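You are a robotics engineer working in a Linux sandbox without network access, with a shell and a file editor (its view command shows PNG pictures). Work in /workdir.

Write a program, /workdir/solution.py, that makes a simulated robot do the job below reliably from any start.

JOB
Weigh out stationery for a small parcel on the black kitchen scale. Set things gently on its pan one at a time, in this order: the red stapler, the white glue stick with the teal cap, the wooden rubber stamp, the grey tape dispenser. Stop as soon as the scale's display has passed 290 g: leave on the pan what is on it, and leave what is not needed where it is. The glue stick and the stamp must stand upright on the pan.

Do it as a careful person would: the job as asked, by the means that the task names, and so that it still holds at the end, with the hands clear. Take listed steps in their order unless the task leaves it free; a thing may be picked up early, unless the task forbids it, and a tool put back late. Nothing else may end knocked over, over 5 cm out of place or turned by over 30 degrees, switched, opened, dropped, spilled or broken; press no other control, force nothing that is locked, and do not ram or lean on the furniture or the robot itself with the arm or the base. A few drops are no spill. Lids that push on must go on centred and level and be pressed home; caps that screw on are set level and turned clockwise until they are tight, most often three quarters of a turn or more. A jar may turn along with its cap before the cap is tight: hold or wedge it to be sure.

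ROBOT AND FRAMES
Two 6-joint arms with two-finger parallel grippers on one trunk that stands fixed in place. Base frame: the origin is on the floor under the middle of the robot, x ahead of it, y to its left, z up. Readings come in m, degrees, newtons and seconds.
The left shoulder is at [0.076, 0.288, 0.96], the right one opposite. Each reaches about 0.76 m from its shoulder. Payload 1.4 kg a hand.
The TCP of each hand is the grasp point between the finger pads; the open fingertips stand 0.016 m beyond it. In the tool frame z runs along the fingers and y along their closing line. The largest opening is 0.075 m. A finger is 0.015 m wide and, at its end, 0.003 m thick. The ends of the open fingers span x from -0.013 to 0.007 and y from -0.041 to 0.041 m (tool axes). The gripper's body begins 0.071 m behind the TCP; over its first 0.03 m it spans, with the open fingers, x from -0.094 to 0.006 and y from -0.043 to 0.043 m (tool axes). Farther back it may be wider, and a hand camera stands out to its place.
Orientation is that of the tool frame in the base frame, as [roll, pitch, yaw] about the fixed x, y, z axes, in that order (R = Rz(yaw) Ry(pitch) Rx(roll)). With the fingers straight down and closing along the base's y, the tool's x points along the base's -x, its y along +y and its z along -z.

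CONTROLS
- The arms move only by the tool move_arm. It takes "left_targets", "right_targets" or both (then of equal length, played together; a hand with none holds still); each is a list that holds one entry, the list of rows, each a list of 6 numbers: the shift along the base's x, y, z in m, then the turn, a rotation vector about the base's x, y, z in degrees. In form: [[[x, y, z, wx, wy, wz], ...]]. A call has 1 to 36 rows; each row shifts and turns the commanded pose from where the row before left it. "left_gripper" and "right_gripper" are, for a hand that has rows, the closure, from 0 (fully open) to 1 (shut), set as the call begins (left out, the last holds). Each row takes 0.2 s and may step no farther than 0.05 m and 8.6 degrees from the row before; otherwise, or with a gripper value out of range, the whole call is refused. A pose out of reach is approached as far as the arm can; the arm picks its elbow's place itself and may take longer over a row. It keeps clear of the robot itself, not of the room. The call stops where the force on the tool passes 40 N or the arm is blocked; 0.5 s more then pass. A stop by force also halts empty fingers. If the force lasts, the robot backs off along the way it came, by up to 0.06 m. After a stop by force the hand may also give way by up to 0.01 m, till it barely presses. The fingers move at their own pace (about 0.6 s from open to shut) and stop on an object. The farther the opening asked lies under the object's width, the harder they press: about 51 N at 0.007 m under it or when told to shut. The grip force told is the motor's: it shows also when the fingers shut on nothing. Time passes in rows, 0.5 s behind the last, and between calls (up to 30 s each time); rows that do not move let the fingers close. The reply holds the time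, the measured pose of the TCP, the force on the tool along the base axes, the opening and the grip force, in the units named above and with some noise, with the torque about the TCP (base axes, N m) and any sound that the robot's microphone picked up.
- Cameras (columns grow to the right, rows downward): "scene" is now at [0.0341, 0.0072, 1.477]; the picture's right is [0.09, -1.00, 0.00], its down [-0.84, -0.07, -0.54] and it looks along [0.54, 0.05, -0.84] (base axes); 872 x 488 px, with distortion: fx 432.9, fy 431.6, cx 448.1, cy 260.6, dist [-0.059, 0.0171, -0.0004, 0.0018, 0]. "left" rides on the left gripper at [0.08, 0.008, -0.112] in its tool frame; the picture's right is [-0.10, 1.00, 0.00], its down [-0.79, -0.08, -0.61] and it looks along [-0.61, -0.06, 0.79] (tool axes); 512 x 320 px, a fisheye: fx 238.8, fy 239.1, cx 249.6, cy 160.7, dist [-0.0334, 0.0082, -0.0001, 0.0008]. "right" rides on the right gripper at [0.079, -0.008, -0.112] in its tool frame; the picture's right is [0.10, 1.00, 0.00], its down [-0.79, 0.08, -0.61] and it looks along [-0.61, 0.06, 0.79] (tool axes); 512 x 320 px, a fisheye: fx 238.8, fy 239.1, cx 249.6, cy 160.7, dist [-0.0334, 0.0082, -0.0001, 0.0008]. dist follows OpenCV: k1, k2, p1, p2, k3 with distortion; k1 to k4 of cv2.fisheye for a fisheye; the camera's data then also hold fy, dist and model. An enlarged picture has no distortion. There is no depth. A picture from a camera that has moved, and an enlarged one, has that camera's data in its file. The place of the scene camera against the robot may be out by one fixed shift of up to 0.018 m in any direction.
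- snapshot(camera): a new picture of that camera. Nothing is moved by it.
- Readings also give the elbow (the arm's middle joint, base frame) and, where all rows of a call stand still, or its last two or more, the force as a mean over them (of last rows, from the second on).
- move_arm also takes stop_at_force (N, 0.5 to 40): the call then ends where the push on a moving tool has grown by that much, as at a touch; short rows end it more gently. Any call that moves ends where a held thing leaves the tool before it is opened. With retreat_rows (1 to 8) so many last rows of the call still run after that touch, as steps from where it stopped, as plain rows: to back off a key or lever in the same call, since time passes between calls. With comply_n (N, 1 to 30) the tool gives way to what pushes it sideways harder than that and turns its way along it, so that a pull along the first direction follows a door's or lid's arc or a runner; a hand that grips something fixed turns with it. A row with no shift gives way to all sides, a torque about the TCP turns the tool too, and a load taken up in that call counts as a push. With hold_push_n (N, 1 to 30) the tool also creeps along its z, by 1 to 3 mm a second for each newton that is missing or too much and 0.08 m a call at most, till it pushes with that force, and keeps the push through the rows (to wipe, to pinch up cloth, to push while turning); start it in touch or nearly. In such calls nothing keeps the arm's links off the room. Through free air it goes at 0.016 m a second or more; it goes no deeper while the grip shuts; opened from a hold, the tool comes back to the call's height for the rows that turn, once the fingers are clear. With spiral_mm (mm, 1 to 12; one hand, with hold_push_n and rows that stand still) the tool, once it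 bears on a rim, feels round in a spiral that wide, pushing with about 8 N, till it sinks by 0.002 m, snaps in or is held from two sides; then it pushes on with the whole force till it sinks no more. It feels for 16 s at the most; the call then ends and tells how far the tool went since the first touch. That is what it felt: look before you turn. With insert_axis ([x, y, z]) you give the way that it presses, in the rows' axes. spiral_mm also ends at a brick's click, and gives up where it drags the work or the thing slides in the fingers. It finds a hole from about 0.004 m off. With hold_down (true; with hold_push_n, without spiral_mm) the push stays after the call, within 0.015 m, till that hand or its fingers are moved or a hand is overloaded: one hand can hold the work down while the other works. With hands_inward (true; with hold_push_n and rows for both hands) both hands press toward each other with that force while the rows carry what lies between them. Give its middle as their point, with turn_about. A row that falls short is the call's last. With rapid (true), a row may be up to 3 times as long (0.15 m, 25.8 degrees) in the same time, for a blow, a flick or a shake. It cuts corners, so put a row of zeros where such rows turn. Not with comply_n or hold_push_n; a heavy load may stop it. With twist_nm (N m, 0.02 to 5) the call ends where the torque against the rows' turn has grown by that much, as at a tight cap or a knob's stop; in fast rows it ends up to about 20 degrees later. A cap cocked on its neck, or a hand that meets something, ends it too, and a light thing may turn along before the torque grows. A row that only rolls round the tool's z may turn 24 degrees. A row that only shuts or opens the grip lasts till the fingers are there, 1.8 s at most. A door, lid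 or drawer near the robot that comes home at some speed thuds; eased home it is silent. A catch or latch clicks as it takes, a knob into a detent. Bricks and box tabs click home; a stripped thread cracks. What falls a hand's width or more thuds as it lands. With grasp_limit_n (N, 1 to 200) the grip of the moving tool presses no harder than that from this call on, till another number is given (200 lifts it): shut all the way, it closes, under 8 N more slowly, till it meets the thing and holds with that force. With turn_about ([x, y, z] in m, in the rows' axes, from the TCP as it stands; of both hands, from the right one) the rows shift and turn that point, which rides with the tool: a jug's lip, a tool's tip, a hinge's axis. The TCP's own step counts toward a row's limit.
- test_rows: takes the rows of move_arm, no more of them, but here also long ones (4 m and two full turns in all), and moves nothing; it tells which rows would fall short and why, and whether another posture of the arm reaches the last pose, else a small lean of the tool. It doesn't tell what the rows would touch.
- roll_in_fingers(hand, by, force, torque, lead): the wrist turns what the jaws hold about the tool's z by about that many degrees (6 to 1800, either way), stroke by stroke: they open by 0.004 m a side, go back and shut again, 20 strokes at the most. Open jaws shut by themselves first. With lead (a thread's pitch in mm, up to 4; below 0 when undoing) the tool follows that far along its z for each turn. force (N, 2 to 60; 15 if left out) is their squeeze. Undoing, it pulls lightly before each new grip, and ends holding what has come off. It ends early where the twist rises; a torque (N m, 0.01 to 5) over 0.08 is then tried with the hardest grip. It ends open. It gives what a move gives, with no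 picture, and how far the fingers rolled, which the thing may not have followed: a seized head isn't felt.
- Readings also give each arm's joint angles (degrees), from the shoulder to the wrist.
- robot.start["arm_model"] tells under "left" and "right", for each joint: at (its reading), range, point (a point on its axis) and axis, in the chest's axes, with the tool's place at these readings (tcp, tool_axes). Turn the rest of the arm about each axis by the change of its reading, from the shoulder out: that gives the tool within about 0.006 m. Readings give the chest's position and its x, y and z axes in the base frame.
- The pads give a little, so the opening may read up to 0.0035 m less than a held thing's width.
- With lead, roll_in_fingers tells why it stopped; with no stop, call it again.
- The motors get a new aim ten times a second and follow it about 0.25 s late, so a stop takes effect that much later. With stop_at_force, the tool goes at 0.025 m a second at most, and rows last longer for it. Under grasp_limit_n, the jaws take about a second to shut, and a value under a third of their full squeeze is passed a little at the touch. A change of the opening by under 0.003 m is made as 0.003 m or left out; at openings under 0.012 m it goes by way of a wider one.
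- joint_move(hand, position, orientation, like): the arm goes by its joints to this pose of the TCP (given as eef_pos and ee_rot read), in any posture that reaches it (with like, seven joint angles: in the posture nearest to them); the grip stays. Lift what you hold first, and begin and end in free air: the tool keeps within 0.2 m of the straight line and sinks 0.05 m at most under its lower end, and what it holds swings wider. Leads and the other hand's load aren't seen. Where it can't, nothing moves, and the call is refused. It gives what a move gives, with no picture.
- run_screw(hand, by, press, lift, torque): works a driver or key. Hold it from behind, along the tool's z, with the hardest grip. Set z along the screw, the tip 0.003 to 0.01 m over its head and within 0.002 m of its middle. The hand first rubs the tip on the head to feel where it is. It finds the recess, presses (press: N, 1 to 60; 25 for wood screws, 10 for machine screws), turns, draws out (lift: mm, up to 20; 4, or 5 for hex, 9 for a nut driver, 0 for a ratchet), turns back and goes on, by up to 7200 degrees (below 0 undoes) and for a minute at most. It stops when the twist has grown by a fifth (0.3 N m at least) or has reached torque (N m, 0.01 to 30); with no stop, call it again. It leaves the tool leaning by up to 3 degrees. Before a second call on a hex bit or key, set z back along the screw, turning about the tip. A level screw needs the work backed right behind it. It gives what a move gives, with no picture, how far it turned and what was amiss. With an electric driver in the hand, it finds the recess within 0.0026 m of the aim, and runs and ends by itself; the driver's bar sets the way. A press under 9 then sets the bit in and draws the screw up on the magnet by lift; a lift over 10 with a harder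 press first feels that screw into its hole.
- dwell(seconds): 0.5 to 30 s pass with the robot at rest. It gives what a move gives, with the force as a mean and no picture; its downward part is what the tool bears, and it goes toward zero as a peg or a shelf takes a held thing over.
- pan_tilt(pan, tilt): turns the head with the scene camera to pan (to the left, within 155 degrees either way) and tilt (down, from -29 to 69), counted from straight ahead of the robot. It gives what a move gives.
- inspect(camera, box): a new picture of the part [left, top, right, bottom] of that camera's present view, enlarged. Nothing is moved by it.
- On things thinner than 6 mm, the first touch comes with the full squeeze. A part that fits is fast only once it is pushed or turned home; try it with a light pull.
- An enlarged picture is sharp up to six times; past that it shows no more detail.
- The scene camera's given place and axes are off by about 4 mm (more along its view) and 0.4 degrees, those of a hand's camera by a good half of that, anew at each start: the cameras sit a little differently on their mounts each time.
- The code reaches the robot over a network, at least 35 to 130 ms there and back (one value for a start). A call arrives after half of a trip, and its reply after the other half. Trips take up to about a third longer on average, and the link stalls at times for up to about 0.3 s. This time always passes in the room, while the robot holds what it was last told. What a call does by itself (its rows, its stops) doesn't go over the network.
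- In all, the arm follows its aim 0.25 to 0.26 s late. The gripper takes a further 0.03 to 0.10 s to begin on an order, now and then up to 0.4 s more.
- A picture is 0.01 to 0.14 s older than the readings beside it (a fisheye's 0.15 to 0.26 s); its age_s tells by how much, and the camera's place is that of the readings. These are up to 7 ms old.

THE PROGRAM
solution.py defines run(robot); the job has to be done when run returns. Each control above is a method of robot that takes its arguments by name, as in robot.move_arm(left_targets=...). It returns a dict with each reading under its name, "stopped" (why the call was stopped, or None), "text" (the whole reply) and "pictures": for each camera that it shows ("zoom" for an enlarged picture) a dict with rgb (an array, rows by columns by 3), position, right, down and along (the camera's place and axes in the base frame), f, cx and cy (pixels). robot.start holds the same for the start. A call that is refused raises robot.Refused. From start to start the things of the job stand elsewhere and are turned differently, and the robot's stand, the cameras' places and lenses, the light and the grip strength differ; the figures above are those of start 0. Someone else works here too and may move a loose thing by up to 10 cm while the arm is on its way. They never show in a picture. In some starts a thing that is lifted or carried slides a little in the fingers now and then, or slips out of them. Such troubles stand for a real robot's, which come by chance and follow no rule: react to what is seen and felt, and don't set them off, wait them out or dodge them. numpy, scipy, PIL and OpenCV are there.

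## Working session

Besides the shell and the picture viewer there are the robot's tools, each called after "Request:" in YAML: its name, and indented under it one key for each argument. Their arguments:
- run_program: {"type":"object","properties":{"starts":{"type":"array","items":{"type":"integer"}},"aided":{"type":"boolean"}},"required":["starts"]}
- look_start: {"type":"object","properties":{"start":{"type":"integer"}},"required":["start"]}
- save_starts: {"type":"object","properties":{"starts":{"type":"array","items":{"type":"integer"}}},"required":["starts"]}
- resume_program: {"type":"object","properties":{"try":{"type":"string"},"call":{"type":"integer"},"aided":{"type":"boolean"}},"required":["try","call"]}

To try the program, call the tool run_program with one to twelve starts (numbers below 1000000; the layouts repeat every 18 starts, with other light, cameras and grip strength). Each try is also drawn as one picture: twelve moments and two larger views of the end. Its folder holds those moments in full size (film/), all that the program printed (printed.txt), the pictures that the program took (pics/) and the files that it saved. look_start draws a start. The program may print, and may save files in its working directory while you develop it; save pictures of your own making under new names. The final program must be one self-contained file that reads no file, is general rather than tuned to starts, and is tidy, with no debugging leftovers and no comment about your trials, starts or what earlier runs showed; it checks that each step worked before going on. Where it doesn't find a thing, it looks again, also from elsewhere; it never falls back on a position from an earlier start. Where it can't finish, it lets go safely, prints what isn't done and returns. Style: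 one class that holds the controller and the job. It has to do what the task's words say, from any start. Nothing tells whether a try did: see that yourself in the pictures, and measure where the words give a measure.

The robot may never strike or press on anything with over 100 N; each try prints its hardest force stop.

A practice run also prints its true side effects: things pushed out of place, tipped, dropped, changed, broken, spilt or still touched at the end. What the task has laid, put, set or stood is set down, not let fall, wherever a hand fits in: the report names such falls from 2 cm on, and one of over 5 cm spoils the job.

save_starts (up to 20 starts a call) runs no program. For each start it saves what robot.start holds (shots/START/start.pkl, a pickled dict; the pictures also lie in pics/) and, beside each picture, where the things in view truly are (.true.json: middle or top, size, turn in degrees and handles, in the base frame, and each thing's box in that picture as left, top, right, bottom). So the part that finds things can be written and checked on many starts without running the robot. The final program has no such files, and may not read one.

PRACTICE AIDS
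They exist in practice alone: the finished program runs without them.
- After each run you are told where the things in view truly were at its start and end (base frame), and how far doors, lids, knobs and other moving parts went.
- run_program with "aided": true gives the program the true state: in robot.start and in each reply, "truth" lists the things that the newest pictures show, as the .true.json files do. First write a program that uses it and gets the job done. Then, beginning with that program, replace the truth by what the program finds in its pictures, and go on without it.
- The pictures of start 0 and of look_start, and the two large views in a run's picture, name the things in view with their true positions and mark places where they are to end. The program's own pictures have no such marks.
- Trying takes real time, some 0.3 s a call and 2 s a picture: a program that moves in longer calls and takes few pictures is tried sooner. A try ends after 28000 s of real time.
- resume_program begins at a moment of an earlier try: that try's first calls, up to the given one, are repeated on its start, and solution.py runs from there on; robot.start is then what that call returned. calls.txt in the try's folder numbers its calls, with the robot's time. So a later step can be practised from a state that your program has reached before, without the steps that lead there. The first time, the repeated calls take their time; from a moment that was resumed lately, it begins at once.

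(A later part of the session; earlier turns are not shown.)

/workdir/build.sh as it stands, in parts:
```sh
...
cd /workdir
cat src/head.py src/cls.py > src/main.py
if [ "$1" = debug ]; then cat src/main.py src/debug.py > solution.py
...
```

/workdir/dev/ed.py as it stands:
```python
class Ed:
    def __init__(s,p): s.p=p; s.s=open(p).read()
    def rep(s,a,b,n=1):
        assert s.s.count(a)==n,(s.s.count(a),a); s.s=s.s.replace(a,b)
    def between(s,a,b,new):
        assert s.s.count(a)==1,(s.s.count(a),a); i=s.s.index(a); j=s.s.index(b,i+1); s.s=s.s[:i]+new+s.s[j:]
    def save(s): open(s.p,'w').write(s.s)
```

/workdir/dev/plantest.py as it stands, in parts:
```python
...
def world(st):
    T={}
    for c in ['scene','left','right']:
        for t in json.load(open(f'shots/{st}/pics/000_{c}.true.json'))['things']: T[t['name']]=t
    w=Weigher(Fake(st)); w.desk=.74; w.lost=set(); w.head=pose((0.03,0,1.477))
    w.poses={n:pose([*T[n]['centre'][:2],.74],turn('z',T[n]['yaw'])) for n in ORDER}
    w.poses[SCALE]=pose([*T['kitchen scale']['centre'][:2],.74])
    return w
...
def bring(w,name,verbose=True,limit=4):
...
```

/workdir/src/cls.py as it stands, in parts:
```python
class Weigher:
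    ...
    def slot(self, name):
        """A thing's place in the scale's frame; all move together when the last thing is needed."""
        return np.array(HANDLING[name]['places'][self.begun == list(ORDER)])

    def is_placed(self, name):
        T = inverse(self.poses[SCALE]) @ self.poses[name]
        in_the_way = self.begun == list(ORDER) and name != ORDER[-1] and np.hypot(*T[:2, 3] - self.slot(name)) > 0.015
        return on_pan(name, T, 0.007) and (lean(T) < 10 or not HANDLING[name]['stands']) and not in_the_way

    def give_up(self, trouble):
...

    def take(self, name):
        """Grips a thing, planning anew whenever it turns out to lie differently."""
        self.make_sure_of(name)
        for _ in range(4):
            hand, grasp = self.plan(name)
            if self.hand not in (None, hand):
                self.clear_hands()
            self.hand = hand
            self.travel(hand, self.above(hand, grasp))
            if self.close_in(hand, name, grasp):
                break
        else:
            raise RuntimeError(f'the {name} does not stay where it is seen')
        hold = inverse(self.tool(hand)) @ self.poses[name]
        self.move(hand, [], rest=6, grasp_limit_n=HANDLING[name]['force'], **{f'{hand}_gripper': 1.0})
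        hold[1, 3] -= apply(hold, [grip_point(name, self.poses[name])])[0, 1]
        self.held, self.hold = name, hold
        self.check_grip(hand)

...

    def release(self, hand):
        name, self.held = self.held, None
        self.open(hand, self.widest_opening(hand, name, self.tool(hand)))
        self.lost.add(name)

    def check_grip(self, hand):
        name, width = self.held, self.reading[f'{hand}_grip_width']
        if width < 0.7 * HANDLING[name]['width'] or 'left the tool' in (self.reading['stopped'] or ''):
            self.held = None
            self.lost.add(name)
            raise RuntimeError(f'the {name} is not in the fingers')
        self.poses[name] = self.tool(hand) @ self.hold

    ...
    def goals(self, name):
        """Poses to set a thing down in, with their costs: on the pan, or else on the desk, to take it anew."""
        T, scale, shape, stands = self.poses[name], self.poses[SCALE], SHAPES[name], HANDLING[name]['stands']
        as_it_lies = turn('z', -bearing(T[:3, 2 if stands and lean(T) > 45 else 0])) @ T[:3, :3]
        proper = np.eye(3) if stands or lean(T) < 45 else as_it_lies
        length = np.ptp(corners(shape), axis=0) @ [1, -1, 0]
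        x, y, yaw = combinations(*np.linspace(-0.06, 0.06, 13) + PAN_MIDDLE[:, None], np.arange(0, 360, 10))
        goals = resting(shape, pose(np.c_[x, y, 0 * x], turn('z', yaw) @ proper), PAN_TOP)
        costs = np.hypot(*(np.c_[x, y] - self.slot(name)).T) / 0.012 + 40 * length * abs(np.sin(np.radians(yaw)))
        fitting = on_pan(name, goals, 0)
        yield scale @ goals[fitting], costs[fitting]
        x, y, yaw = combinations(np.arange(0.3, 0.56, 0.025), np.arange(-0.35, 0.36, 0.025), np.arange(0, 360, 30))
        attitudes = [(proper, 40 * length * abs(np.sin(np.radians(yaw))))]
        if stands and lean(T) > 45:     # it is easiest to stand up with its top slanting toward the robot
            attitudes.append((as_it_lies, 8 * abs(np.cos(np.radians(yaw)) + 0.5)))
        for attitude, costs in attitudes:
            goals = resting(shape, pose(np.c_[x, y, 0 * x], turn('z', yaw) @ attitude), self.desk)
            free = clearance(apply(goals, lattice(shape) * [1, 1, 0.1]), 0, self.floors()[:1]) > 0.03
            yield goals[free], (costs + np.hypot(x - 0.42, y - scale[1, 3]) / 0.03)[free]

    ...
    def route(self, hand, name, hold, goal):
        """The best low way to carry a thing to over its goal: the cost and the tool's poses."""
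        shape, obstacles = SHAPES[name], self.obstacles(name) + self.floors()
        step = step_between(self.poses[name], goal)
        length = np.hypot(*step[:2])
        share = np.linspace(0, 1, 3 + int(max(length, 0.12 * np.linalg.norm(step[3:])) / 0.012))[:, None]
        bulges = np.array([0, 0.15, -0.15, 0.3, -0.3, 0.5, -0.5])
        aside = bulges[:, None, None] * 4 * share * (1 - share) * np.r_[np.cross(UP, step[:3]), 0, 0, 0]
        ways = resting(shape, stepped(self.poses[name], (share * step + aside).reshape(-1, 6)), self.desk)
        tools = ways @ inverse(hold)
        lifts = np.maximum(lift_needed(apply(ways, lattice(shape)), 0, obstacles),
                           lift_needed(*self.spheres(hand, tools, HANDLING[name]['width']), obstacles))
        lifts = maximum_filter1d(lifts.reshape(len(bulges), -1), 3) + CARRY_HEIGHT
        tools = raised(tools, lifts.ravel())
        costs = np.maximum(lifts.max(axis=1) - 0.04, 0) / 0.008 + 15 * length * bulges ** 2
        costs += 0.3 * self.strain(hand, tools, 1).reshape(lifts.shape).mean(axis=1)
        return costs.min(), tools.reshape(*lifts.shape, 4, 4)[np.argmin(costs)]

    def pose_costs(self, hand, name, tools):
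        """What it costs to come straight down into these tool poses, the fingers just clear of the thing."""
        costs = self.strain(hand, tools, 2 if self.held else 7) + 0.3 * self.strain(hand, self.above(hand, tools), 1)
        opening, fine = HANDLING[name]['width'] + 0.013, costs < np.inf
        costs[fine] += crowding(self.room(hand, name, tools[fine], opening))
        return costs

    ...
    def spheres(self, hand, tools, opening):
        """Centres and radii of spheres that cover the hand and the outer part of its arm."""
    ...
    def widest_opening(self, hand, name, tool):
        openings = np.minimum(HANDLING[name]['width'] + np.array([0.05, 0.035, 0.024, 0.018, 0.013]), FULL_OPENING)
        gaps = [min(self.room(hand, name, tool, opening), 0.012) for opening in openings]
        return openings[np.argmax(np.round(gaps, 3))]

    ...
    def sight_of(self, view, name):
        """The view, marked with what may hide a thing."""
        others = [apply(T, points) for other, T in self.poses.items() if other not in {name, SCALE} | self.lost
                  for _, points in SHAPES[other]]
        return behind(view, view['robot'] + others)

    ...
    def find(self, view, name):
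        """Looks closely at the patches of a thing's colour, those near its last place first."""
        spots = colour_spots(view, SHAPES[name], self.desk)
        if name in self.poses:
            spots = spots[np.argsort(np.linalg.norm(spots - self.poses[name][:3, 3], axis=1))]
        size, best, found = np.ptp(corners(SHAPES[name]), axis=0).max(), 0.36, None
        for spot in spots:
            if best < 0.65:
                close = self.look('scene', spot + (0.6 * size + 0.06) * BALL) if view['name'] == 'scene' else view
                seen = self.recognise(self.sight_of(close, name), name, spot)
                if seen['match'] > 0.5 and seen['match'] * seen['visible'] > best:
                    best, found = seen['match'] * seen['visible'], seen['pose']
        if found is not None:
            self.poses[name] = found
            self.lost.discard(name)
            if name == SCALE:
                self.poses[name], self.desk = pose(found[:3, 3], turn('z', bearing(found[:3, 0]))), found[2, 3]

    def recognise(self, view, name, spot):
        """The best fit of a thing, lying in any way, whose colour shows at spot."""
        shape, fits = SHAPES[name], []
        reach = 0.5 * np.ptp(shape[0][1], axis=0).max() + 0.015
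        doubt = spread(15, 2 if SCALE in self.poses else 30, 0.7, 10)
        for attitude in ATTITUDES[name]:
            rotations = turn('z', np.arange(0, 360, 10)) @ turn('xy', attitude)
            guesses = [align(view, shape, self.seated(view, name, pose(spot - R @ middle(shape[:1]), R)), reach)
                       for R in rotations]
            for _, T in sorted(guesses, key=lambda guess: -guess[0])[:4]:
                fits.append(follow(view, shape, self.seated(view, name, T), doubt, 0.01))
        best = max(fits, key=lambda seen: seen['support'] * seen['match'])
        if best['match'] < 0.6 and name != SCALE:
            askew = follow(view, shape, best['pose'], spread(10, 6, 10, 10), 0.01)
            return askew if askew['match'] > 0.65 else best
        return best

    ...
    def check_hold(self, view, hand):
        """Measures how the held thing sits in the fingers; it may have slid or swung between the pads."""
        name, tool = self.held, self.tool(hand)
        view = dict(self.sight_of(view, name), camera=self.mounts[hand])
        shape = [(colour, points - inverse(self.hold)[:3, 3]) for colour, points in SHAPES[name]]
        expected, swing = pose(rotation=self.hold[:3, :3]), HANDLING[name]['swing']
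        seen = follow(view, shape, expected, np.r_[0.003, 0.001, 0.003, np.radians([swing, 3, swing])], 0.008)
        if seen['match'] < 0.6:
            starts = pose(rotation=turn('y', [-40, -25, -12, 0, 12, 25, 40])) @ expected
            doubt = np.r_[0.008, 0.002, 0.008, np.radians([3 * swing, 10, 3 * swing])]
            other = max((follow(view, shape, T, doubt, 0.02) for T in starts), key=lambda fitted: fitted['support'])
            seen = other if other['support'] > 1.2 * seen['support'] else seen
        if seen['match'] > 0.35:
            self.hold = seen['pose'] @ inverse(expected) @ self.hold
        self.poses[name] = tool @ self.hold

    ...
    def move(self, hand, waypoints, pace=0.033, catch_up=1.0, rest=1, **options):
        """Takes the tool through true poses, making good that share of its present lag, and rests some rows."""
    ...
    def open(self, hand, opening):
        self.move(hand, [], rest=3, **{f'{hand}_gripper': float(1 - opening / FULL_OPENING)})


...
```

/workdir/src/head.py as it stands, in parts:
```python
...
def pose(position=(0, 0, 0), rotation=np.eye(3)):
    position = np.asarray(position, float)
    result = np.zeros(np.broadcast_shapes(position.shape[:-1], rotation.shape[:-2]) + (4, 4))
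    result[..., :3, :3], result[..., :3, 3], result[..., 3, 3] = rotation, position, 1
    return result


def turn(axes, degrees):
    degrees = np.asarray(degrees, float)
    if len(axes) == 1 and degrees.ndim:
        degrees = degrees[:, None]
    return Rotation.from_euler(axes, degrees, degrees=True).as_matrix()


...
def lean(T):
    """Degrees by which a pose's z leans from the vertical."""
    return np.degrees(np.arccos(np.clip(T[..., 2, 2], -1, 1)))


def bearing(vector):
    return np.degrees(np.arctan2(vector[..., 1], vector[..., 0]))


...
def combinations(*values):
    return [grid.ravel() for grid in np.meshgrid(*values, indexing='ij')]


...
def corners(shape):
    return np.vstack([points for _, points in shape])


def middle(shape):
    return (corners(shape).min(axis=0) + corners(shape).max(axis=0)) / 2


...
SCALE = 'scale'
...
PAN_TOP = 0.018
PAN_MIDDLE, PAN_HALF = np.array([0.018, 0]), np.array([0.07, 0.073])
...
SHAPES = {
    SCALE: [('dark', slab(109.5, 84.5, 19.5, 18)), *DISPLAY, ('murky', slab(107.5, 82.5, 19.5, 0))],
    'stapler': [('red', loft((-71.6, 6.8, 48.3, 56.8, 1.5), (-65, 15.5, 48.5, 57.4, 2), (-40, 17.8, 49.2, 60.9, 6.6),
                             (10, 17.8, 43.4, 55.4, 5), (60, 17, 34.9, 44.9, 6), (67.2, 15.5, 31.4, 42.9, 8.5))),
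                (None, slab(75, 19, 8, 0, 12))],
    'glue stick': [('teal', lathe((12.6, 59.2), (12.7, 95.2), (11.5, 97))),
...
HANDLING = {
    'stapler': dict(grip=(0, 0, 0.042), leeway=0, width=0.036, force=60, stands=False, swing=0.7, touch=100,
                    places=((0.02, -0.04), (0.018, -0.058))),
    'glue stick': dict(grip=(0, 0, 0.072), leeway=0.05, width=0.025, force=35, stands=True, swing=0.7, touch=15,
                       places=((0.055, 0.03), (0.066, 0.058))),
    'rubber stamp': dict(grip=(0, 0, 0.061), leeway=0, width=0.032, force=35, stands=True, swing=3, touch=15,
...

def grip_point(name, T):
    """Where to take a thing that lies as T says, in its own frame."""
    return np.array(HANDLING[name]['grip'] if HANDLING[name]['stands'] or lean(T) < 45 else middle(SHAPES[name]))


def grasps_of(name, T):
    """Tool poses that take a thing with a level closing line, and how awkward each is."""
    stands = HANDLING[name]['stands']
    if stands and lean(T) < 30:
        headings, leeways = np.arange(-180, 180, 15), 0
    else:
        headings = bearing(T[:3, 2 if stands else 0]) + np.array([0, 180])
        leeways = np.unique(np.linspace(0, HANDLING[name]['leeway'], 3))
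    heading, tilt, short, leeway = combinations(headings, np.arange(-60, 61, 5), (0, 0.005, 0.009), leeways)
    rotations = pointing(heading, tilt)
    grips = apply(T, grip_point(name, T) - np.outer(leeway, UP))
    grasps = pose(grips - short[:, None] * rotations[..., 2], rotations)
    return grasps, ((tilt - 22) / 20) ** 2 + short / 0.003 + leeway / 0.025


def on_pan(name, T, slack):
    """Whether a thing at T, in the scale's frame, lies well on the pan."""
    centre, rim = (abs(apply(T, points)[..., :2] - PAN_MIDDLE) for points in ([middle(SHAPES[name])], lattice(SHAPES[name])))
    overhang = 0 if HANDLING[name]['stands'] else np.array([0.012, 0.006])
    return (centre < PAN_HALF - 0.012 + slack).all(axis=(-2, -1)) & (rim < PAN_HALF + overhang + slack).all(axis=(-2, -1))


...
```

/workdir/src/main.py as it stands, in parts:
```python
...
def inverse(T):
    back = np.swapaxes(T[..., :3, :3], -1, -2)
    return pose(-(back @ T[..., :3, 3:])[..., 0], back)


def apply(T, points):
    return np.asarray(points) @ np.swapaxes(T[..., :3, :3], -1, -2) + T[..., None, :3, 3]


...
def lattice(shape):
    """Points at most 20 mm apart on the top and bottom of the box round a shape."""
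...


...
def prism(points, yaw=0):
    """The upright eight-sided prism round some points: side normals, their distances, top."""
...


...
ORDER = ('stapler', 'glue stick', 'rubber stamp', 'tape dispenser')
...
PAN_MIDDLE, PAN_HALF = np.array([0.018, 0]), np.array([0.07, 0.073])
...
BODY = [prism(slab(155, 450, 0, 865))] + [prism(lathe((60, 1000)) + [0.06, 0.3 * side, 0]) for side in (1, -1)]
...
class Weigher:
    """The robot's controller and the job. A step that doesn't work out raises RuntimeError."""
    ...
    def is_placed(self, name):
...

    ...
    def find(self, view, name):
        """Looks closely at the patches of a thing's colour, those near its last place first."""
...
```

View /workdir/dev/a.jpg

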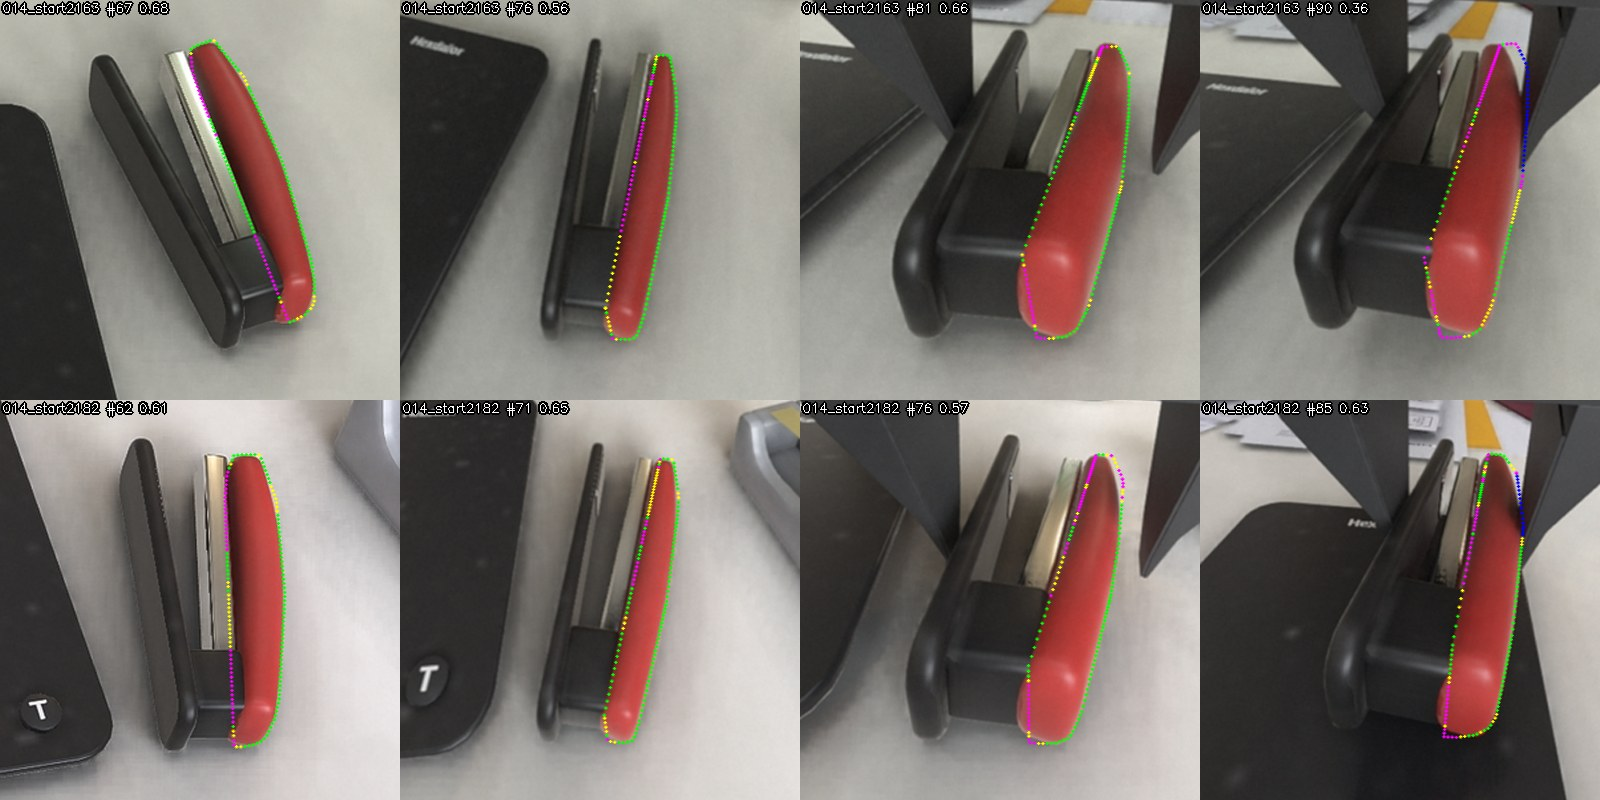

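```bash
cd /workdir && cp src/head.py dev/head_before_right.py && cp src/cls.py dev/cls_before_right.py && cat > dev/e1.py <<'EOF'
exec(open('dev/ed.py').read())
h=Ed('src/head.py')
h.between("def grip_point(name, T):","def grasps_of",'''# A long thing on its side is taken lightly by its upper half, rolled up to this lean, and let down on its base.
ON_SIDE = dict(width=0.056, force=25)
RIGHTING_LEAN = 27


def on_side(name, T):
    return not HANDLING[name]['stands'] and lean(T) > 45


def grip_point(name, T):
    """Where to take a thing that lies as T says, in its own frame."""
    return middle(SHAPES[name]) + 0.01 * T[2, :3] if on_side(name, T) else np.array(HANDLING[name]['grip'])


''')
h.save()
c=Ed('src/cls.py')
c.rep("""        return on_pan(name, T, 0.007) and (lean(T) < 10 or not HANDLING[name]['stands']) and not in_the_way
""","""        return on_pan(name, T, 0.007) and lean(T) < 10 and not in_the_way
""")
c.rep("""    def take(self, name):
""","""    def is_sideways(self, name):
        \"\"\"Whether the fingers close on a thing's top and base.\"\"\"
        return abs(self.hold[1, 2]) > 0.7 if self.held == name else on_side(name, self.poses[name])

    def handling(self, name):
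        return ON_SIDE if self.is_sideways(name) else HANDLING[name]

    def take(self, name):
""")
c.rep("grasp_limit_n=HANDLING[name]['force']","grasp_limit_n=self.handling(name)['force']")
c.rep("self.spheres(hand, tools, HANDLING[name]['width'])","self.spheres(hand, tools, self.handling(name)['width'])")
c.rep("opening, fine = HANDLING[name]['width'] + 0.013","opening, fine = self.handling(name)['width'] + 0.013")
c.rep("openings = np.minimum(HANDLING[name]['width'] +","openings = np.minimum(self.handling(name)['width'] +")
c.between("    def release(self, hand):","    def check_grip",'''    def release(self, hand):
        name, tool, sideways = self.held, self.tool(hand), self.is_sideways(self.held)
        opening = self.widest_opening(hand, name, tool)
        self.held = None
        self.lost.add(name)
        self.open(hand, opening)
        if sideways:    # one finger is under it
            self.move(hand, [tool @ pose((0, 0, -0.07))], pace=0.004)

''')
c.between("        T, scale, shape, stands = self.poses[name]","        for attitude, costs in attitudes:",'''        T, scale, shape, stands = self.poses[name], self.poses[SCALE], SHAPES[name], HANDLING[name]['stands']
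        length = np.ptp(corners(shape), axis=0) @ [1, -1, 0]
        if not self.is_sideways(name):
            x, y, yaw = combinations(*np.linspace(-0.06, 0.06, 13) + PAN_MIDDLE[:, None], np.arange(0, 360, 10))
            goals = pose(np.c_[x, y, np.full_like(x, PAN_TOP)], turn('z', yaw))
            costs = np.hypot(*(np.c_[x, y] - self.slot(name)).T) / 0.012 + 40 * length * abs(np.sin(np.radians(yaw)))
            fitting = on_pan(name, goals, 0)
            yield scale @ goals[fitting], costs[fitting]
        x, y, yaw = combinations(np.arange(0.3, 0.56, 0.025), np.arange(-0.35, 0.36, 0.025), np.arange(0, 360, 30))
        upright = turn('x', np.sign(T[2, 1]) * RIGHTING_LEAN * self.is_sideways(name))
        attitudes = [(upright, 40 * length * abs(np.sin(np.radians(yaw))))]
        if lean(T) > 45:    # it is easiest to stand up with its end slanting toward the robot
            as_it_lies = turn('z', -bearing(T[:3, 2 if stands else 0])) @ T[:3, :3]
            attitudes.append((as_it_lies, 8 * abs(np.cos(np.radians(yaw)) + 0.5)))
''')
c.rep("""        name, tool = self.held, self.tool(hand)
        view = dict(self.sight_of(view, name), camera=self.mounts[hand])
""","""        name, tool = self.held, self.tool(hand)
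        if self.is_sideways(name):      # the grip bends it out of shape
            return
        view = dict(self.sight_of(view, name), camera=self.mounts[hand])
""")
c.rep("""        size, best, found = np.ptp(corners(SHAPES[name]), axis=0).max(), 0.36, None
""","""        least = 0.5 if name in self.poses else 0.3      # a faint sight is better than none, to keep clear of
        size, best, found = np.ptp(corners(SHAPES[name]), axis=0).max(), 0.72 * least, None
""")
c.rep("if seen['match'] > 0.5 and seen['match'] * seen['visible'] > best:","if seen['match'] > least and seen['match'] * seen['visible'] > best:")
c.rep("""            return askew if askew['match'] > 0.65 else best
""","""            return askew if askew['match'] > max(0.65, best['match'] + 0.15) else best
""")
c.save()
EOF
python3 dev/e1.py && time python3 dev/plantest2.py stapler 36 v
```

```text
0 0 stapler [ 0.601 -0.298] yaw 97 sc [ 0.597 -0.05 ] r h -83 t 20 s1.0>h -60 t 20 s0.0 (-172,-75, 120) z37 0.9s | l h -60 t 55 s0.0>h   0 t 72 s0.4 (-222,-100, 180) z19 1.2s | r h  -0 t 45 s0.0>h  10 t 48 s0.0 ( 18,-40,-170) z38 0.1s
1 1 stapler [ 0.459 -0.229] yaw -18 sc [ 0.56  -0.142] r h -18 t 10 s0.0>h   0 t 21 s0.0 (-85,-183,   0) z37 0.1s | r h   0 t 30 s0.0>h  10 t 33 s0.0 ( 18,-40,  10) z38 0.1s
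2 2 stapler [ 0.478 -0.28 ] yaw -158 sc [ 0.518 -0.05 ] r h  22 t 55 s0.0>h   0 t 72 s0.6 ( 32,-150, 180) z39 0.5s | r h  -0 t 25 s0.0>h  -0 t 28 s0.0 ( 18,-40, 180) z37 0.0s
3 3 stapler [ 0.485 -0.234] yaw -160 sc [ 0.51  -0.064] r h  20 t 55 s0.0>h  -0 t 72 s1.7 ( 15,-136, 180) z45 0.4s | r h  -0 t 25 s0.0>h  -0 t 28 s0.0 ( 18,-40, 180) z37 0.0s
4 4 stapler [ 0.426 -0.349] yaw 166 sc [ 0.51  -0.187] r h -14 t 55 s0.1>h  -0 t 72 s0.1 (-110,-163, 180) z37 0.5s | r h  -0 t 25 s0.0>h  -0 t 28 s0.0 ( 18,-40, 180) z38 0.0s
5 5 stapler [ 0.593 -0.24 ] yaw 23 sc [ 0.583 -0.05 ] r h  23 t 55 s0.0>h  30 t 72 s0.1 (-208,-125,  30) z38 0.4s | r h  30 t 30 s0.0>h  -0 t 33 s0.0 ( 18,-40,   0) z38 0.1s
6 6 stapler [ 0.463 -0.241] yaw 44 sc [ 0.566 -0.05 ] r h  44 t 55 s0.0>h  60 t 72 s0.2 (-216, 25,  60) z38 0.5s | r h  60 t 30 s0.0>h  -0 t 33 s0.0 ( 18,-40,   0) z38 0.1s
7 7 stapler [ 0.373 -0.338] yaw 109 sc [ 0.46  -0.159] r h -71 t 25 s0.0>h -60 t 25 s0.0 (-135,-141, 120) z90 1.6s | r h -60 t 55 s0.0>h   0 t 72 s0.3 ( 65,184, 180) z37 0.7s | r h  -0 t 40 s0.0>h  -0 t 43 s0.0 ( 18,-40, 180) z37 0.1s
8 8 stapler [ 0.438 -0.291] yaw -5 sc [ 0.414 -0.05 ] r h  -5 t 55 s0.0>h  -0 t 72 s0.0 (111,200,   0) z37 0.4s | l h   0 t 50 s0.0>h -10 t 53 s0.0 ( 18,-40, -10) z38 0.1s
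9 9 stapler [ 0.43  -0.372] yaw -93 sc [ 0.46  -0.177] r h  87 t 10 s0.0>h -60 t 10 s0.0 (-160,-48, 120) z37 0.8s | l h -60 t 55 s0.0>h   0 t 72 s0.0 (-110,-148, 180) z141 0.9s | r h  -0 t 25 s0.0>h  10 t 28 s0.0 ( 18,-40,-170) z38 0.0s
10 10 stapler [ 0.416 -0.234] yaw -63 sc [ 0.501 -0.05 ] r h -63 t 50 s0.0>h   0 t 69 s0.2 ( 24,-150,   0) z37 0.6s | r h   0 t 25 s0.0>h   0 t 28 s0.0 ( 18,-40,   0) z37 0.0s
11 11 stapler [ 0.466 -0.214] yaw 180 sc [ 0.509 -0.05 ] r h  -0 t 55 s0.0>h   0 t 72 s0.6 ( 41,-150, 180) z21 0.4s | r h  -0 t 25 s0.0>h  -0 t 28 s0.0 ( 18,-40, 180) z37 0.0s
12 12 stapler [ 0.394 -0.236] yaw -43 sc [ 0.446 -0.05 ] l h -43 t 40 s2.3>h  -0 t 62 s0.0 ( 54,150,   0) z38 0.6s | l h   0 t 20 s0.0>h  -0 t 22 s0.0 ( 18,-40,   0) z38 0.0s
13 13 stapler [ 0.479 -0.253] yaw -66 sc [ 0.53 -0.05] r h 114 t  0 s0.7>h -60 t  0 s0.0 (-180,-25, 120) z37 2.7s | l h -60 t 55 s0.0>h   0 t 72 s0.0 (-105,-150, 180) z19 1.1s | r h  -0 t 45 s0.0>h  10 t 48 s0.0 ( 18,-40,-170) z38 0.1s
14 14 stapler [ 0.565 -0.184] yaw 57 sc [0.513 0.   ] r h  57 t 30 s0.0>h 120 t 30 s0.0 (-188,-100, 120) z37 0.3s | l h -60 t 55 s0.0>h -30 t 72 s0.3 (-138,-150, 150) z33 1.0s | r h -30 t 25 s0.0>h  -0 t 28 s0.0 ( 18,-40, 180) z38 0.0s
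15 15 stapler [ 0.443 -0.24 ] yaw -20 sc [ 0.45 -0.05] r h -20 t 55 s0.0>h  -0 t 72 s0.1 (-25,-200,   0) z18 0.4s | r h   0 t 30 s0.0>h  -0 t 33 s0.0 ( 18,-40,   0) z37 0.1s
16 16 stapler [ 0.563 -0.244] yaw 147 sc [ 0.617 -0.05 ] r h -33 t 55 s0.0>h  60 t 72 s0.8 (-192,  0,-120) z39 0.4s | r h  60 t 40 s0.0>h   0 t 43 s0.0 ( 18,-40, 180) z38 0.1s
17 17 stapler [ 0.423 -0.286] yaw 58 sc [ 0.469 -0.1  ] r h  58 t 55 s0.0>h   0 t 72 s0.2 ( 81,-150,   0) z37 0.6s | r h   0 t 25 s0.0>h   0 t 28 s0.0 ( 18,-40,   0) z37 0.0s
18 0 stapler [ 0.619 -0.275] yaw -19 sc [ 0.597 -0.05 ] r h -19 t 55 s0.0>h   0 t 72 s0.1 (-147,-150,   0) z18 0.3s | r h   0 t 45 s0.0>h  10 t 48 s0.0 ( 18,-40,  10) z38 0.1s
19 1 stapler [ 0.53 -0.33] yaw -30 sc [ 0.56  -0.142] r h -30 t 55 s0.0>h  60 t 72 s1.3 (-235, -8,  60) z39 0.5s | r h  60 t 25 s0.0>h  -0 t 28 s0.0 ( 18,-40,   0) z38 0.1s
20 2 stapler [ 0.498 -0.178] yaw 166 sc [ 0.518 -0.05 ] r h -14 t 55 s0.0>h  -0 t 72 s0.2 (-118,-175, 180) z18 0.4s | r h  -0 t 45 s0.0>h  10 t 48 s0.0 ( 18,-40,-170) z38 0.1s
21 3 stapler [ 0.577 -0.222] yaw 0 sc [ 0.51  -0.064] r h   0 t 55 s0.0>h  -0 t 72 s1.7 ( 15,-136,   0) z45 0.3s | r h   0 t 25 s0.0>h   0 t 28 s0.0 ( 18,-40,   0) z37 0.0s
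22 4 stapler [ 0.369 -0.368] yaw -15 sc [ 0.51  -0.187] r h -15 t 55 s2.6>h   0 t 72 s0.1 (-110,-163,   0) z18 0.6s | r h   0 t 25 s0.0>h   0 t 28 s0.0 ( 18,-40,   0) z38 0.0s
23 5 stapler [ 0.446 -0.241] yaw -129 sc [ 0.583 -0.05 ] r h  51 t 55 s0.0>h  30 t 72 s0.1 (-208,-125,-150) z18 0.6s | r h  30 t 30 s0.0>h   0 t 33 s0.0 ( 18,-40, 180) z38 0.1s
24 6 stapler [ 0.453 -0.211] yaw 134 sc [ 0.566 -0.05 ] r h -46 t 55 s0.0>h  60 t 72 s0.2 (-216, 25,-120) z39 0.8s | r h  60 t 30 s0.0>h  -0 t 33 s0.0 ( 18,-40, 180) z38 0.1s
25 7 stapler [ 0.424 -0.367] yaw -159 sc [ 0.46  -0.159] r h  21 t 55 s0.1>h  -0 t 72 s0.3 ( 65,184, 180) z38 0.5s | r h  -0 t 40 s0.0>h  -0 t 43 s0.0 ( 18,-40, 180) z37 0.1s
26 8 stapler [ 0.412 -0.231] yaw 73 sc [ 0.414 -0.05 ] r h  73 t 25 s0.0>h  -0 t 46 s0.0 ( 11,-175,   0) z19 0.3s | r h   0 t 30 s0.0>h  -0 t 33 s0.0 ( 18,-40,   0) z37 0.1s
27 9 stapler [ 0.466 -0.376] yaw -76 sc [ 0.46  -0.177] r h -76 t  5 s0.0>h-120 t  5 s0.5 (-160,-173,-120) z18 0.8s | r h  60 t 55 s1.5>h 120 t 72 s0.3 ( 65,202, -60) z39 0.7s | l h -60 t 40 s0.0>h -80 t 43 s0.0 ( 18,  0, -80) z38 0.1s
28 10 stapler [ 0.427 -0.233] yaw -13 sc [ 0.501 -0.05 ] r h -13 t 55 s0.0>h  -0 t 72 s0.6 ( 49,-150,   0) z18 0.6s | r h   0 t 25 s0.0>h   0 t 28 s0.0 ( 18,-40,   0) z37 0.0s
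29 11 stapler [ 0.476 -0.154] yaw -178 sc [ 0.509 -0.05 ] r h   2 t 55 s0.0>h  -0 t 72 s0.8 (-134,-150, 180) z18 0.4s | r h  -0 t 45 s0.2>h  10 t 48 s0.0 ( 18,-40,-170) z38 0.1s
30 12 stapler [ 0.376 -0.282] yaw 154 sc [ 0.446 -0.05 ] r h -26 t 55 s0.2>h  -0 t 72 s0.6 (104,-150, 180) z39 0.6s | r h  -0 t 25 s0.0>h  -0 t 28 s0.0 ( 18,-40, 180) z37 0.0s
31 13 stapler [ 0.528 -0.262] yaw 153 sc [ 0.53 -0.05] r h -27 t 55 s0.0>h  60 t 72 s0.1 (-205, 25,-120) z39 0.4s | r h  60 t 25 s0.0>h  -0 t 28 s0.0 ( 18,-40, 180) z38 0.1s
32 14 stapler [ 0.559 -0.142] yaw -154 sc [0.513 0.   ] r h  26 t 55 s0.0>h  -0 t 72 s1.3 (-138,-150, 180) z19 0.3s | r h  -0 t 35 s0.0>h  20 t 38 s0.0 ( 18,-30,-160) z38 0.1s
33 15 stapler [ 0.508 -0.315] yaw 87 sc [ 0.45 -0.05] r h  87 t 15 s0.0>h 120 t 15 s0.0 (-150,-75, 120) z90 2.2s | l h -60 t 55 s0.0>h   0 t 72 s0.0 (-75,-175, 180) z141 1.0s | r h  -0 t 30 s0.0>h  -0 t 33 s0.0 ( 18,-40, 180) z38 0.1s
34 16 stapler [ 0.523 -0.234] yaw -27 sc [ 0.617 -0.05 ] r h -27 t 55 s0.0>h  60 t 72 s0.8 (-192,  0,  60) z39 0.5s | r h  60 t 40 s0.0>h   0 t 43 s0.0 ( 18,-40,   0) z38 0.1s
35 17 stapler [ 0.407 -0.27 ] yaw 16 sc [ 0.469 -0.1  ] r h  16 t 55 s1.2>h  -0 t 72 s0.2 ( 81,-150,   0) z37 0.5s | r h   0 t 25 s0.0>h   0 t 28 s0.0 ( 18,-40,   0) z37 0.0s
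stapler ok 1.0 legs [ 0  0 29  7]
real	0m36.032s
user	0m35.746s
sys	0m0.428s
```

```bash
cd /workdir && cat > dev/tight.py <<'EOF'
import sys
args=sys.argv[1:]; sys.argv=sys.argv[:1]
exec(open('dev/plantest.py').read().split("if __name__")[0])
def trial(slots,sts,verbose=False):
    for n,p in zip(ORDER,slots): HANDLING[n]['places']=(HANDLING[n]['places'][0],p)
    good=0
    for st in sts:
        w=world(st); o=[]
        for n in ORDER[:3]:
            w.begun.append(n); bring(w,n)
        w.begun.append(ORDER[3]); ok=True
        for _ in range(7):
            amiss=[n for n in ORDER if not w.is_placed(n)]
            if not amiss: break
            ok,b=bring(w,amiss[0],limit=2); o+=[amiss[0][:4]]+b
            if not ok: break
        good+=ok and not amiss
        if verbose: print(st,ok,' | '.join(o),flush=True)
    return good
if args:
    print(trial(eval(args[0]),eval(args[1]),True))
EOF
time python3 dev/tight.py "[(0.018,-0.06),(0.075,-0.02),(-0.02,-0.02),(0.018,0.05)]" "[0,2,5,9]"
```

```text
0 False glue | l h -15 t 55 s0.5>h -35 t 55 s0.8 ( 48, 10,-100) z38 0.2s | l h -30 t 55 s0.8>h -30 t 55 s0.8 ( 48, 10,-100) z37 0.3s | LOOP glue stick
2 False stap | r h  -0 t 25 s0.0>h  -0 t 25 s0.0 ( 18,-60, 180) z37 0.0s | glue | r h   0 t 40 s0.1>h  50 t 40 s0.0 ( 68,  0,-150) z37 0.2s | r h  45 t 40 s0.0>h  45 t 40 s0.0 ( 68,  0,-150) z37 0.2s | LOOP glue stick
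5 False stap | r h  10 t 45 s0.0>h  -0 t 45 s0.0 ( 18,-60, 180) z37 0.0s | glue | r h  15 t 45 s1.0>h  15 t 45 s0.1 ( 48,  0,   0) z37 0.2s | r h  15 t 45 s0.1>h  15 t 45 s0.1 ( 48,  0,   0) z38 0.2s | LOOP glue stick
9 False stap | r h  -0 t 20 s0.0>h  -0 t 20 s0.0 ( 18,-60, 180) z37 0.0s | glue | r h   0 t 25 s0.0>h  50 t 25 s0.0 ( 68,  0, 120) z38 0.2s | r h  60 t 25 s0.0>h  60 t 25 s0.0 ( 68,  0, 120) z37 0.2s | LOOP glue stick
0
real	0m6.275s
user	0m6.353s
sys	0m0.088s
```

```bash
cd /workdir && cat > dev/tight.py <<'EOF'
import sys
args=sys.argv[1:]; sys.argv=sys.argv[:1]
src=open('dev/plantest.py').read().split("if __name__")[0]
exec(src)
def obstacles(self,name):
    return BODY + [prism(apply(T, points), bearing(T[:3, 0])) for other, T in self.poses.items() if other not in (name, SCALE) for _, points in SHAPES[other]]
Weigher.obstacles=obstacles
def on_pan(name, T, slack):
    centre, rim = (abs(apply(T, points)[..., :2] - PAN_MIDDLE) for points in ([middle(SHAPES[name])], lattice(SHAPES[name])))
    overhang = 0.005 if HANDLING[name]['stands'] else np.array([0.012, 0.018])
    return (centre < PAN_HALF - 0.01 + slack).all(axis=(-2, -1)) & (rim < PAN_HALF + overhang + slack).all(axis=(-2, -1))
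def trial(slots,sts,verbose=False):
    for n,p in zip(ORDER,slots): HANDLING[n]['places']=(HANDLING[n]['places'][0],p)
    good=0
    for st in sts:
        w=world(st); o=[]
        for n in ORDER[:3]:
            w.begun.append(n); bring(w,n)
        w.begun.append(ORDER[3]); ok=True
        for _ in range(7):
            amiss=[n for n in ORDER[2::-1]+ORDER[3:] if not w.is_placed(n)]
            if not amiss: break
            ok,b=bring(w,amiss[0],limit=2); o+=[amiss[0][:4]]+[x[:1]+x[1:][x[1:].find('>'):] if '>' in x else x for x in b]
            if not ok: break
        good+=ok and not amiss
        if verbose: print(st,ok,' | '.join(o),flush=True)
    return good
if args:
    print(trial(eval(args[0]),eval(args[1]),True))
EOF
time python3 dev/tight.py "[(0.018,0.02),(0.078,0.06),(-0.022,0.06),(0.018,-0.06)]" "[0,2,5,9,11,14]"
```

```text
0 False rubb | l>h -20 t 40 s0.0 (-22, 60, 180) z37 0.2s | glue | l>h -30 t 60 s0.2 ( 78, 60,-100) z37 0.2s | stap | r>h  10 t 40 s0.0 ( 18,-30,-170) z37 0.1s | r>h  10 t 45 s0.0 ( 18,-30,-170) z37 0.1s | LOOP stapler
2 False rubb | l>h -70 t 30 s0.0 (-22, 60,   0) z37 0.2s | glue | l>h -45 t 45 s0.0 ( 68, 60,-130) z38 0.2s | stap | r>h  10 t 30 s0.0 ( 18,-20,-170) z37 0.1s | r>h  10 t 30 s0.0 ( 18,-20,-170) z37 0.1s | LOOP stapler
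5 False rubb | r>h  60 t 45 s0.0 (-22, 50, -20) z37 0.2s | glue | l>h -25 t 55 s0.3 ( 78, 60, -10) z37 0.2s | stap | r>h  10 t 40 s0.0 ( 18,-30,-170) z37 0.1s | r>h  10 t 40 s0.0 ( 18,-30,-170) z37 0.1s | LOOP stapler
9 False rubb | r>h  40 t 25 s0.0 (-22, 60,   0) z37 0.2s | glue | r>h  -0 t 25 s0.0 ( 78, 60,  80) z37 0.2s | stap | r>h  -0 t 15 s0.0 ( 18,-10, 180) z37 0.1s | r>h  -0 t 15 s0.0 ( 18,-10, 180) z37 0.1s | LOOP stapler
11 False rubb | l>h -30 t 30 s0.0 (-22, 60, 180) z37 0.2s | glue | l>h -30 t 45 s0.0 ( 78, 60, 170) z37 0.3s | stap | r>h  10 t 25 s0.0 ( 18,-20,-170) z37 0.1s | r>h  10 t 25 s0.0 ( 18,-20,-170) z37 0.1s | LOOP stapler
14 False rubb | l>h -40 t 25 s0.0 (-22, 60, 180) z37 0.1s | glue | l>h -20 t 40 s0.0 ( 78, 60,-100) z37 0.2s | stap | r>h  10 t 35 s0.0 ( 18,-30,-170) z37 0.1s | r>h  10 t 35 s0.0 ( 18,-30,-170) z37 0.1s | LOOP stapler
0
real	0m12.030s
user	0m12.040s
sys	0m0.148s
```

```bash
cd /workdir && cat > dev/e2.py <<'EOF'
s=open('dev/tight.py').read()
s=s.replace("def trial(","""_goals=Weigher.goals
def goals(self,name):
    for k,(g,c) in enumerate(_goals(self,name)):
        if len(self.begun)==4 and name!=ORDER[3]:
            L=inverse(self.poses[SCALE])@g; keep=np.linalg.norm(L[:,:2,3]-self.slot(name),axis=1)<0.008
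            yield g[keep],c[keep]; return
        yield g,c
Weigher.goals=goals
def trial(""")
open('dev/tight.py','w').write(s)
EOF
python3 dev/e2.py; time python3 dev/tight.py "[(0.018,0.02),(0.078,0.06),(-0.022,0.06),(0.018,-0.06)]" "[0,2,5,9,11,14]"; python3 dev/tight.py "[(0.018,0.01),(0.078,0.06),(-0.022,0.06),(0.018,-0.06)]" "[0,2,5,9,11,14]"
```

```text
0 False rubb | l>h -20 t 40 s0.0 (-22, 60, 180) z37 0.1s | glue | l>h -30 t 60 s0.2 ( 78, 60,-100) z37 0.1s | stap | FAIL stapler
2 False rubb | l>h -70 t 30 s0.0 (-22, 60,   0) z37 0.1s | glue | l>h -40 t 50 s0.0 ( 78, 60,-170) z37 0.1s | stap | FAIL stapler
5 False rubb | FAIL rubber stamp
9 True rubb | r>h  40 t 25 s0.0 (-22, 60,   0) z37 0.1s | glue | r>h  -0 t 25 s0.0 ( 78, 60,  80) z37 0.1s | stap | r>h  -0 t 10 s0.0 ( 18, 20, 180) z133 0.1s | tape | r>h  -0 t 15 s0.0 ( 18,-60, 180) z37 0.2s
11 False rubb | l>h -30 t 30 s0.0 (-22, 60, 180) z37 0.1s | glue | l>h -30 t 45 s0.0 ( 78, 60, 170) z37 0.1s | stap | FAIL stapler
14 False rubb | l>h -40 t 25 s0.0 (-22, 60, 180) z37 0.1s | glue | l>h -20 t 40 s0.0 ( 78, 60,-100) z37 0.1s | stap | FAIL stapler
1
0 False rubb | l>h -20 t 40 s0.0 (-22, 60, 180) z37 0.1s | glue | l>h -30 t 60 s0.2 ( 78, 60,-100) z37 0.1s | stap | r>h  70 t 50 s0.7 ( 18, 10,-110) z133 0.1s | tape | r>h   0 t 45 s0.0 (-222, 25, 180) z38 0.4s | r>h  -0 t 45 s0.0 (-222, 25, 180) z18 0.6s | LOOP tape dispenser
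2 False rubb | l>h -70 t 30 s0.0 (-22, 60,   0) z37 0.1s | glue | l>h -40 t 50 s0.0 ( 78, 60,-170) z37 0.1s | stap | r>h  70 t 45 s0.0 ( 18, 10,-110) z133 0.3s | tape | r>h   0 t 20 s0.0 (-93,-150,   0) z18 0.4s | r>h   0 t 20 s0.0 (-93,-150,   0) z18 0.4s | LOOP tape dispenser
5 False rubb | FAIL rubber stamp
9 False rubb | r>h  40 t 25 s0.0 (-22, 60,   0) z37 0.1s | glue | r>h  -0 t 25 s0.0 ( 78, 60,  80) z37 0.1s | stap | r>h  -0 t 10 s0.0 ( 18, 10, 180) z37 0.2s | tape | r>h  -0 t 25 s0.0 (-35,-148, 180) z18 0.4s | r>h  -0 t 20 s0.0 (-35,-148, 180) z18 0.4s | LOOP tape dispenser
11 False rubb | l>h -30 t 30 s0.0 (-22, 60, 180) z37 0.1s | glue | l>h -30 t 45 s0.0 ( 78, 60, 170) z37 0.1s | stap | r>h  -0 t 15 s2.9 ( 18, 10, 180) z37 0.2s | tape | r>h  -0 t 25 s0.0 (-84,-150, 180) z18 0.5s | r>h  -0 t 20 s0.0 (-84,-150, 180) z18 0.4s | LOOP tape dispenser
14 False rubb | l>h -40 t 25 s0.0 (-22, 60, 180) z37 0.1s | glue | l>h -20 t 40 s0.0 ( 78, 60,-100) z37 0.1s | stap | r>h  70 t 45 s0.0 ( 18, 10,-110) z133 0.2s | tape | r>h   0 t 30 s0.0 (-88,-150,   0) z18 0.3s | r>h   0 t 20 s0.0 (-88,-150,   0) z18 0.4s | LOOP tape dispenser
0
real	0m8.980s
user	0m9.042s
sys	0m0.100s
```

```bash
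cd /workdir && cat > dev/tight2.py <<'EOF'
import sys
part=int(sys.argv[1]); sys.argv=sys.argv[:1]
src=open('dev/tight.py').read().replace("ORDER[2::-1]+ORDER[3:]","SEQ").replace("limit=2","limit=1")
exec(src)
import itertools
C=[]
for gy,sy in ((0,0),(-0.01,-0.01),(-0.01,0)):
    for gx,sx in ((0.078,-0.022),(0.078,0.028),(-0.042,0.058),(-0.042,0.008),(0.078,0.018)):
        C.append((ORDER,[(0.018,-0.06),(gx,gy),(sx,sy),(0.018,0.06)]))
for y in (0.01,0.02):
    for gx,sx in ((0.078,0.028),(0.078,0.018),(-0.042,0.058),(-0.042,0.008)):
        C.append(((ORDER[1],ORDER[2],ORDER[0],ORDER[3]),[(0.018,y),(gx,0.06),(sx,0.06),(0.018,-0.06)]))
for y in (0,-0.01):
  for gx,sx in ((0.078,0.028),(0.078,-0.022)):
    C.append((ORDER,[(0.018,-0.06),(gx,0.06),(sx,0.06),(0.018,y)]))
for SEQ,slots in C[part::2]:
    print(slots,trial(slots,[2,8,11,14]),flush=True)
EOF
(python3 dev/tight2.py 0 > /tmp/t0 2>&1 & python3 dev/tight2.py 1 > /tmp/t1 2>&1; wait); cat /tmp/t0 /tmp/t1
```

```text
[(0.018, -0.06), (0.078, 0), (-0.022, 0), (0.018, 0.06)] 0
[(0.018, -0.06), (-0.042, 0), (0.058, 0), (0.018, 0.06)] 0
[(0.018, -0.06), (0.078, 0), (0.018, 0), (0.018, 0.06)] 0
[(0.018, -0.06), (0.078, -0.01), (0.028, -0.01), (0.018, 0.06)] 2
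[(0.018, -0.06), (-0.042, -0.01), (0.008, -0.01), (0.018, 0.06)] 0
[(0.018, -0.06), (0.078, -0.01), (-0.022, 0), (0.018, 0.06)] 0
[(0.018, -0.06), (-0.042, -0.01), (0.058, 0), (0.018, 0.06)] 1
[(0.018, -0.06), (0.078, -0.01), (0.018, 0), (0.018, 0.06)] 0
[(0.018, 0.01), (0.078, 0.06), (0.018, 0.06), (0.018, -0.06)] 0
[(0.018, 0.01), (-0.042, 0.06), (0.008, 0.06), (0.018, -0.06)] 0
[(0.018, 0.02), (0.078, 0.06), (0.018, 0.06), (0.018, -0.06)] 0
[(0.018, 0.02), (-0.042, 0.06), (0.008, 0.06), (0.018, -0.06)] 0
[(0.018, -0.06), (0.078, 0.06), (-0.022, 0.06), (0.018, 0)] 0
[(0.018, -0.06), (0.078, 0.06), (-0.022, 0.06), (0.018, -0.01)] 0
[(0.018, -0.06), (0.078, 0), (0.028, 0), (0.018, 0.06)] 0
[(0.018, -0.06), (-0.042, 0), (0.008, 0), (0.018, 0.06)] 0
[(0.018, -0.06), (0.078, -0.01), (-0.022, -0.01), (0.018, 0.06)] 1
[(0.018, -0.06), (-0.042, -0.01), (0.058, -0.01), (0.018, 0.06)] 4
[(0.018, -0.06), (0.078, -0.01), (0.018, -0.01), (0.018, 0.06)] 0
[(0.018, -0.06), (0.078, -0.01), (0.028, 0), (0.018, 0.06)] 0
[(0.018, -0.06), (-0.042, -0.01), (0.008, 0), (0.018, 0.06)] 0
[(0.018, 0.01), (0.078, 0.06), (0.028, 0.06), (0.018, -0.06)] 0
[(0.018, 0.01), (-0.042, 0.06), (0.058, 0.06), (0.018, -0.06)] 0
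[(0.018, 0.02), (0.078, 0.06), (0.028, 0.06), (0.018, -0.06)] 0
[(0.018, 0.02), (-0.042, 0.06), (0.058, 0.06), (0.018, -0.06)] 0
[(0.018, -0.06), (0.078, 0.06), (0.028, 0.06), (0.018, 0)] 0
[(0.018, -0.06), (0.078, 0.06), (0.028, 0.06), (0.018, -0.01)] 0
```

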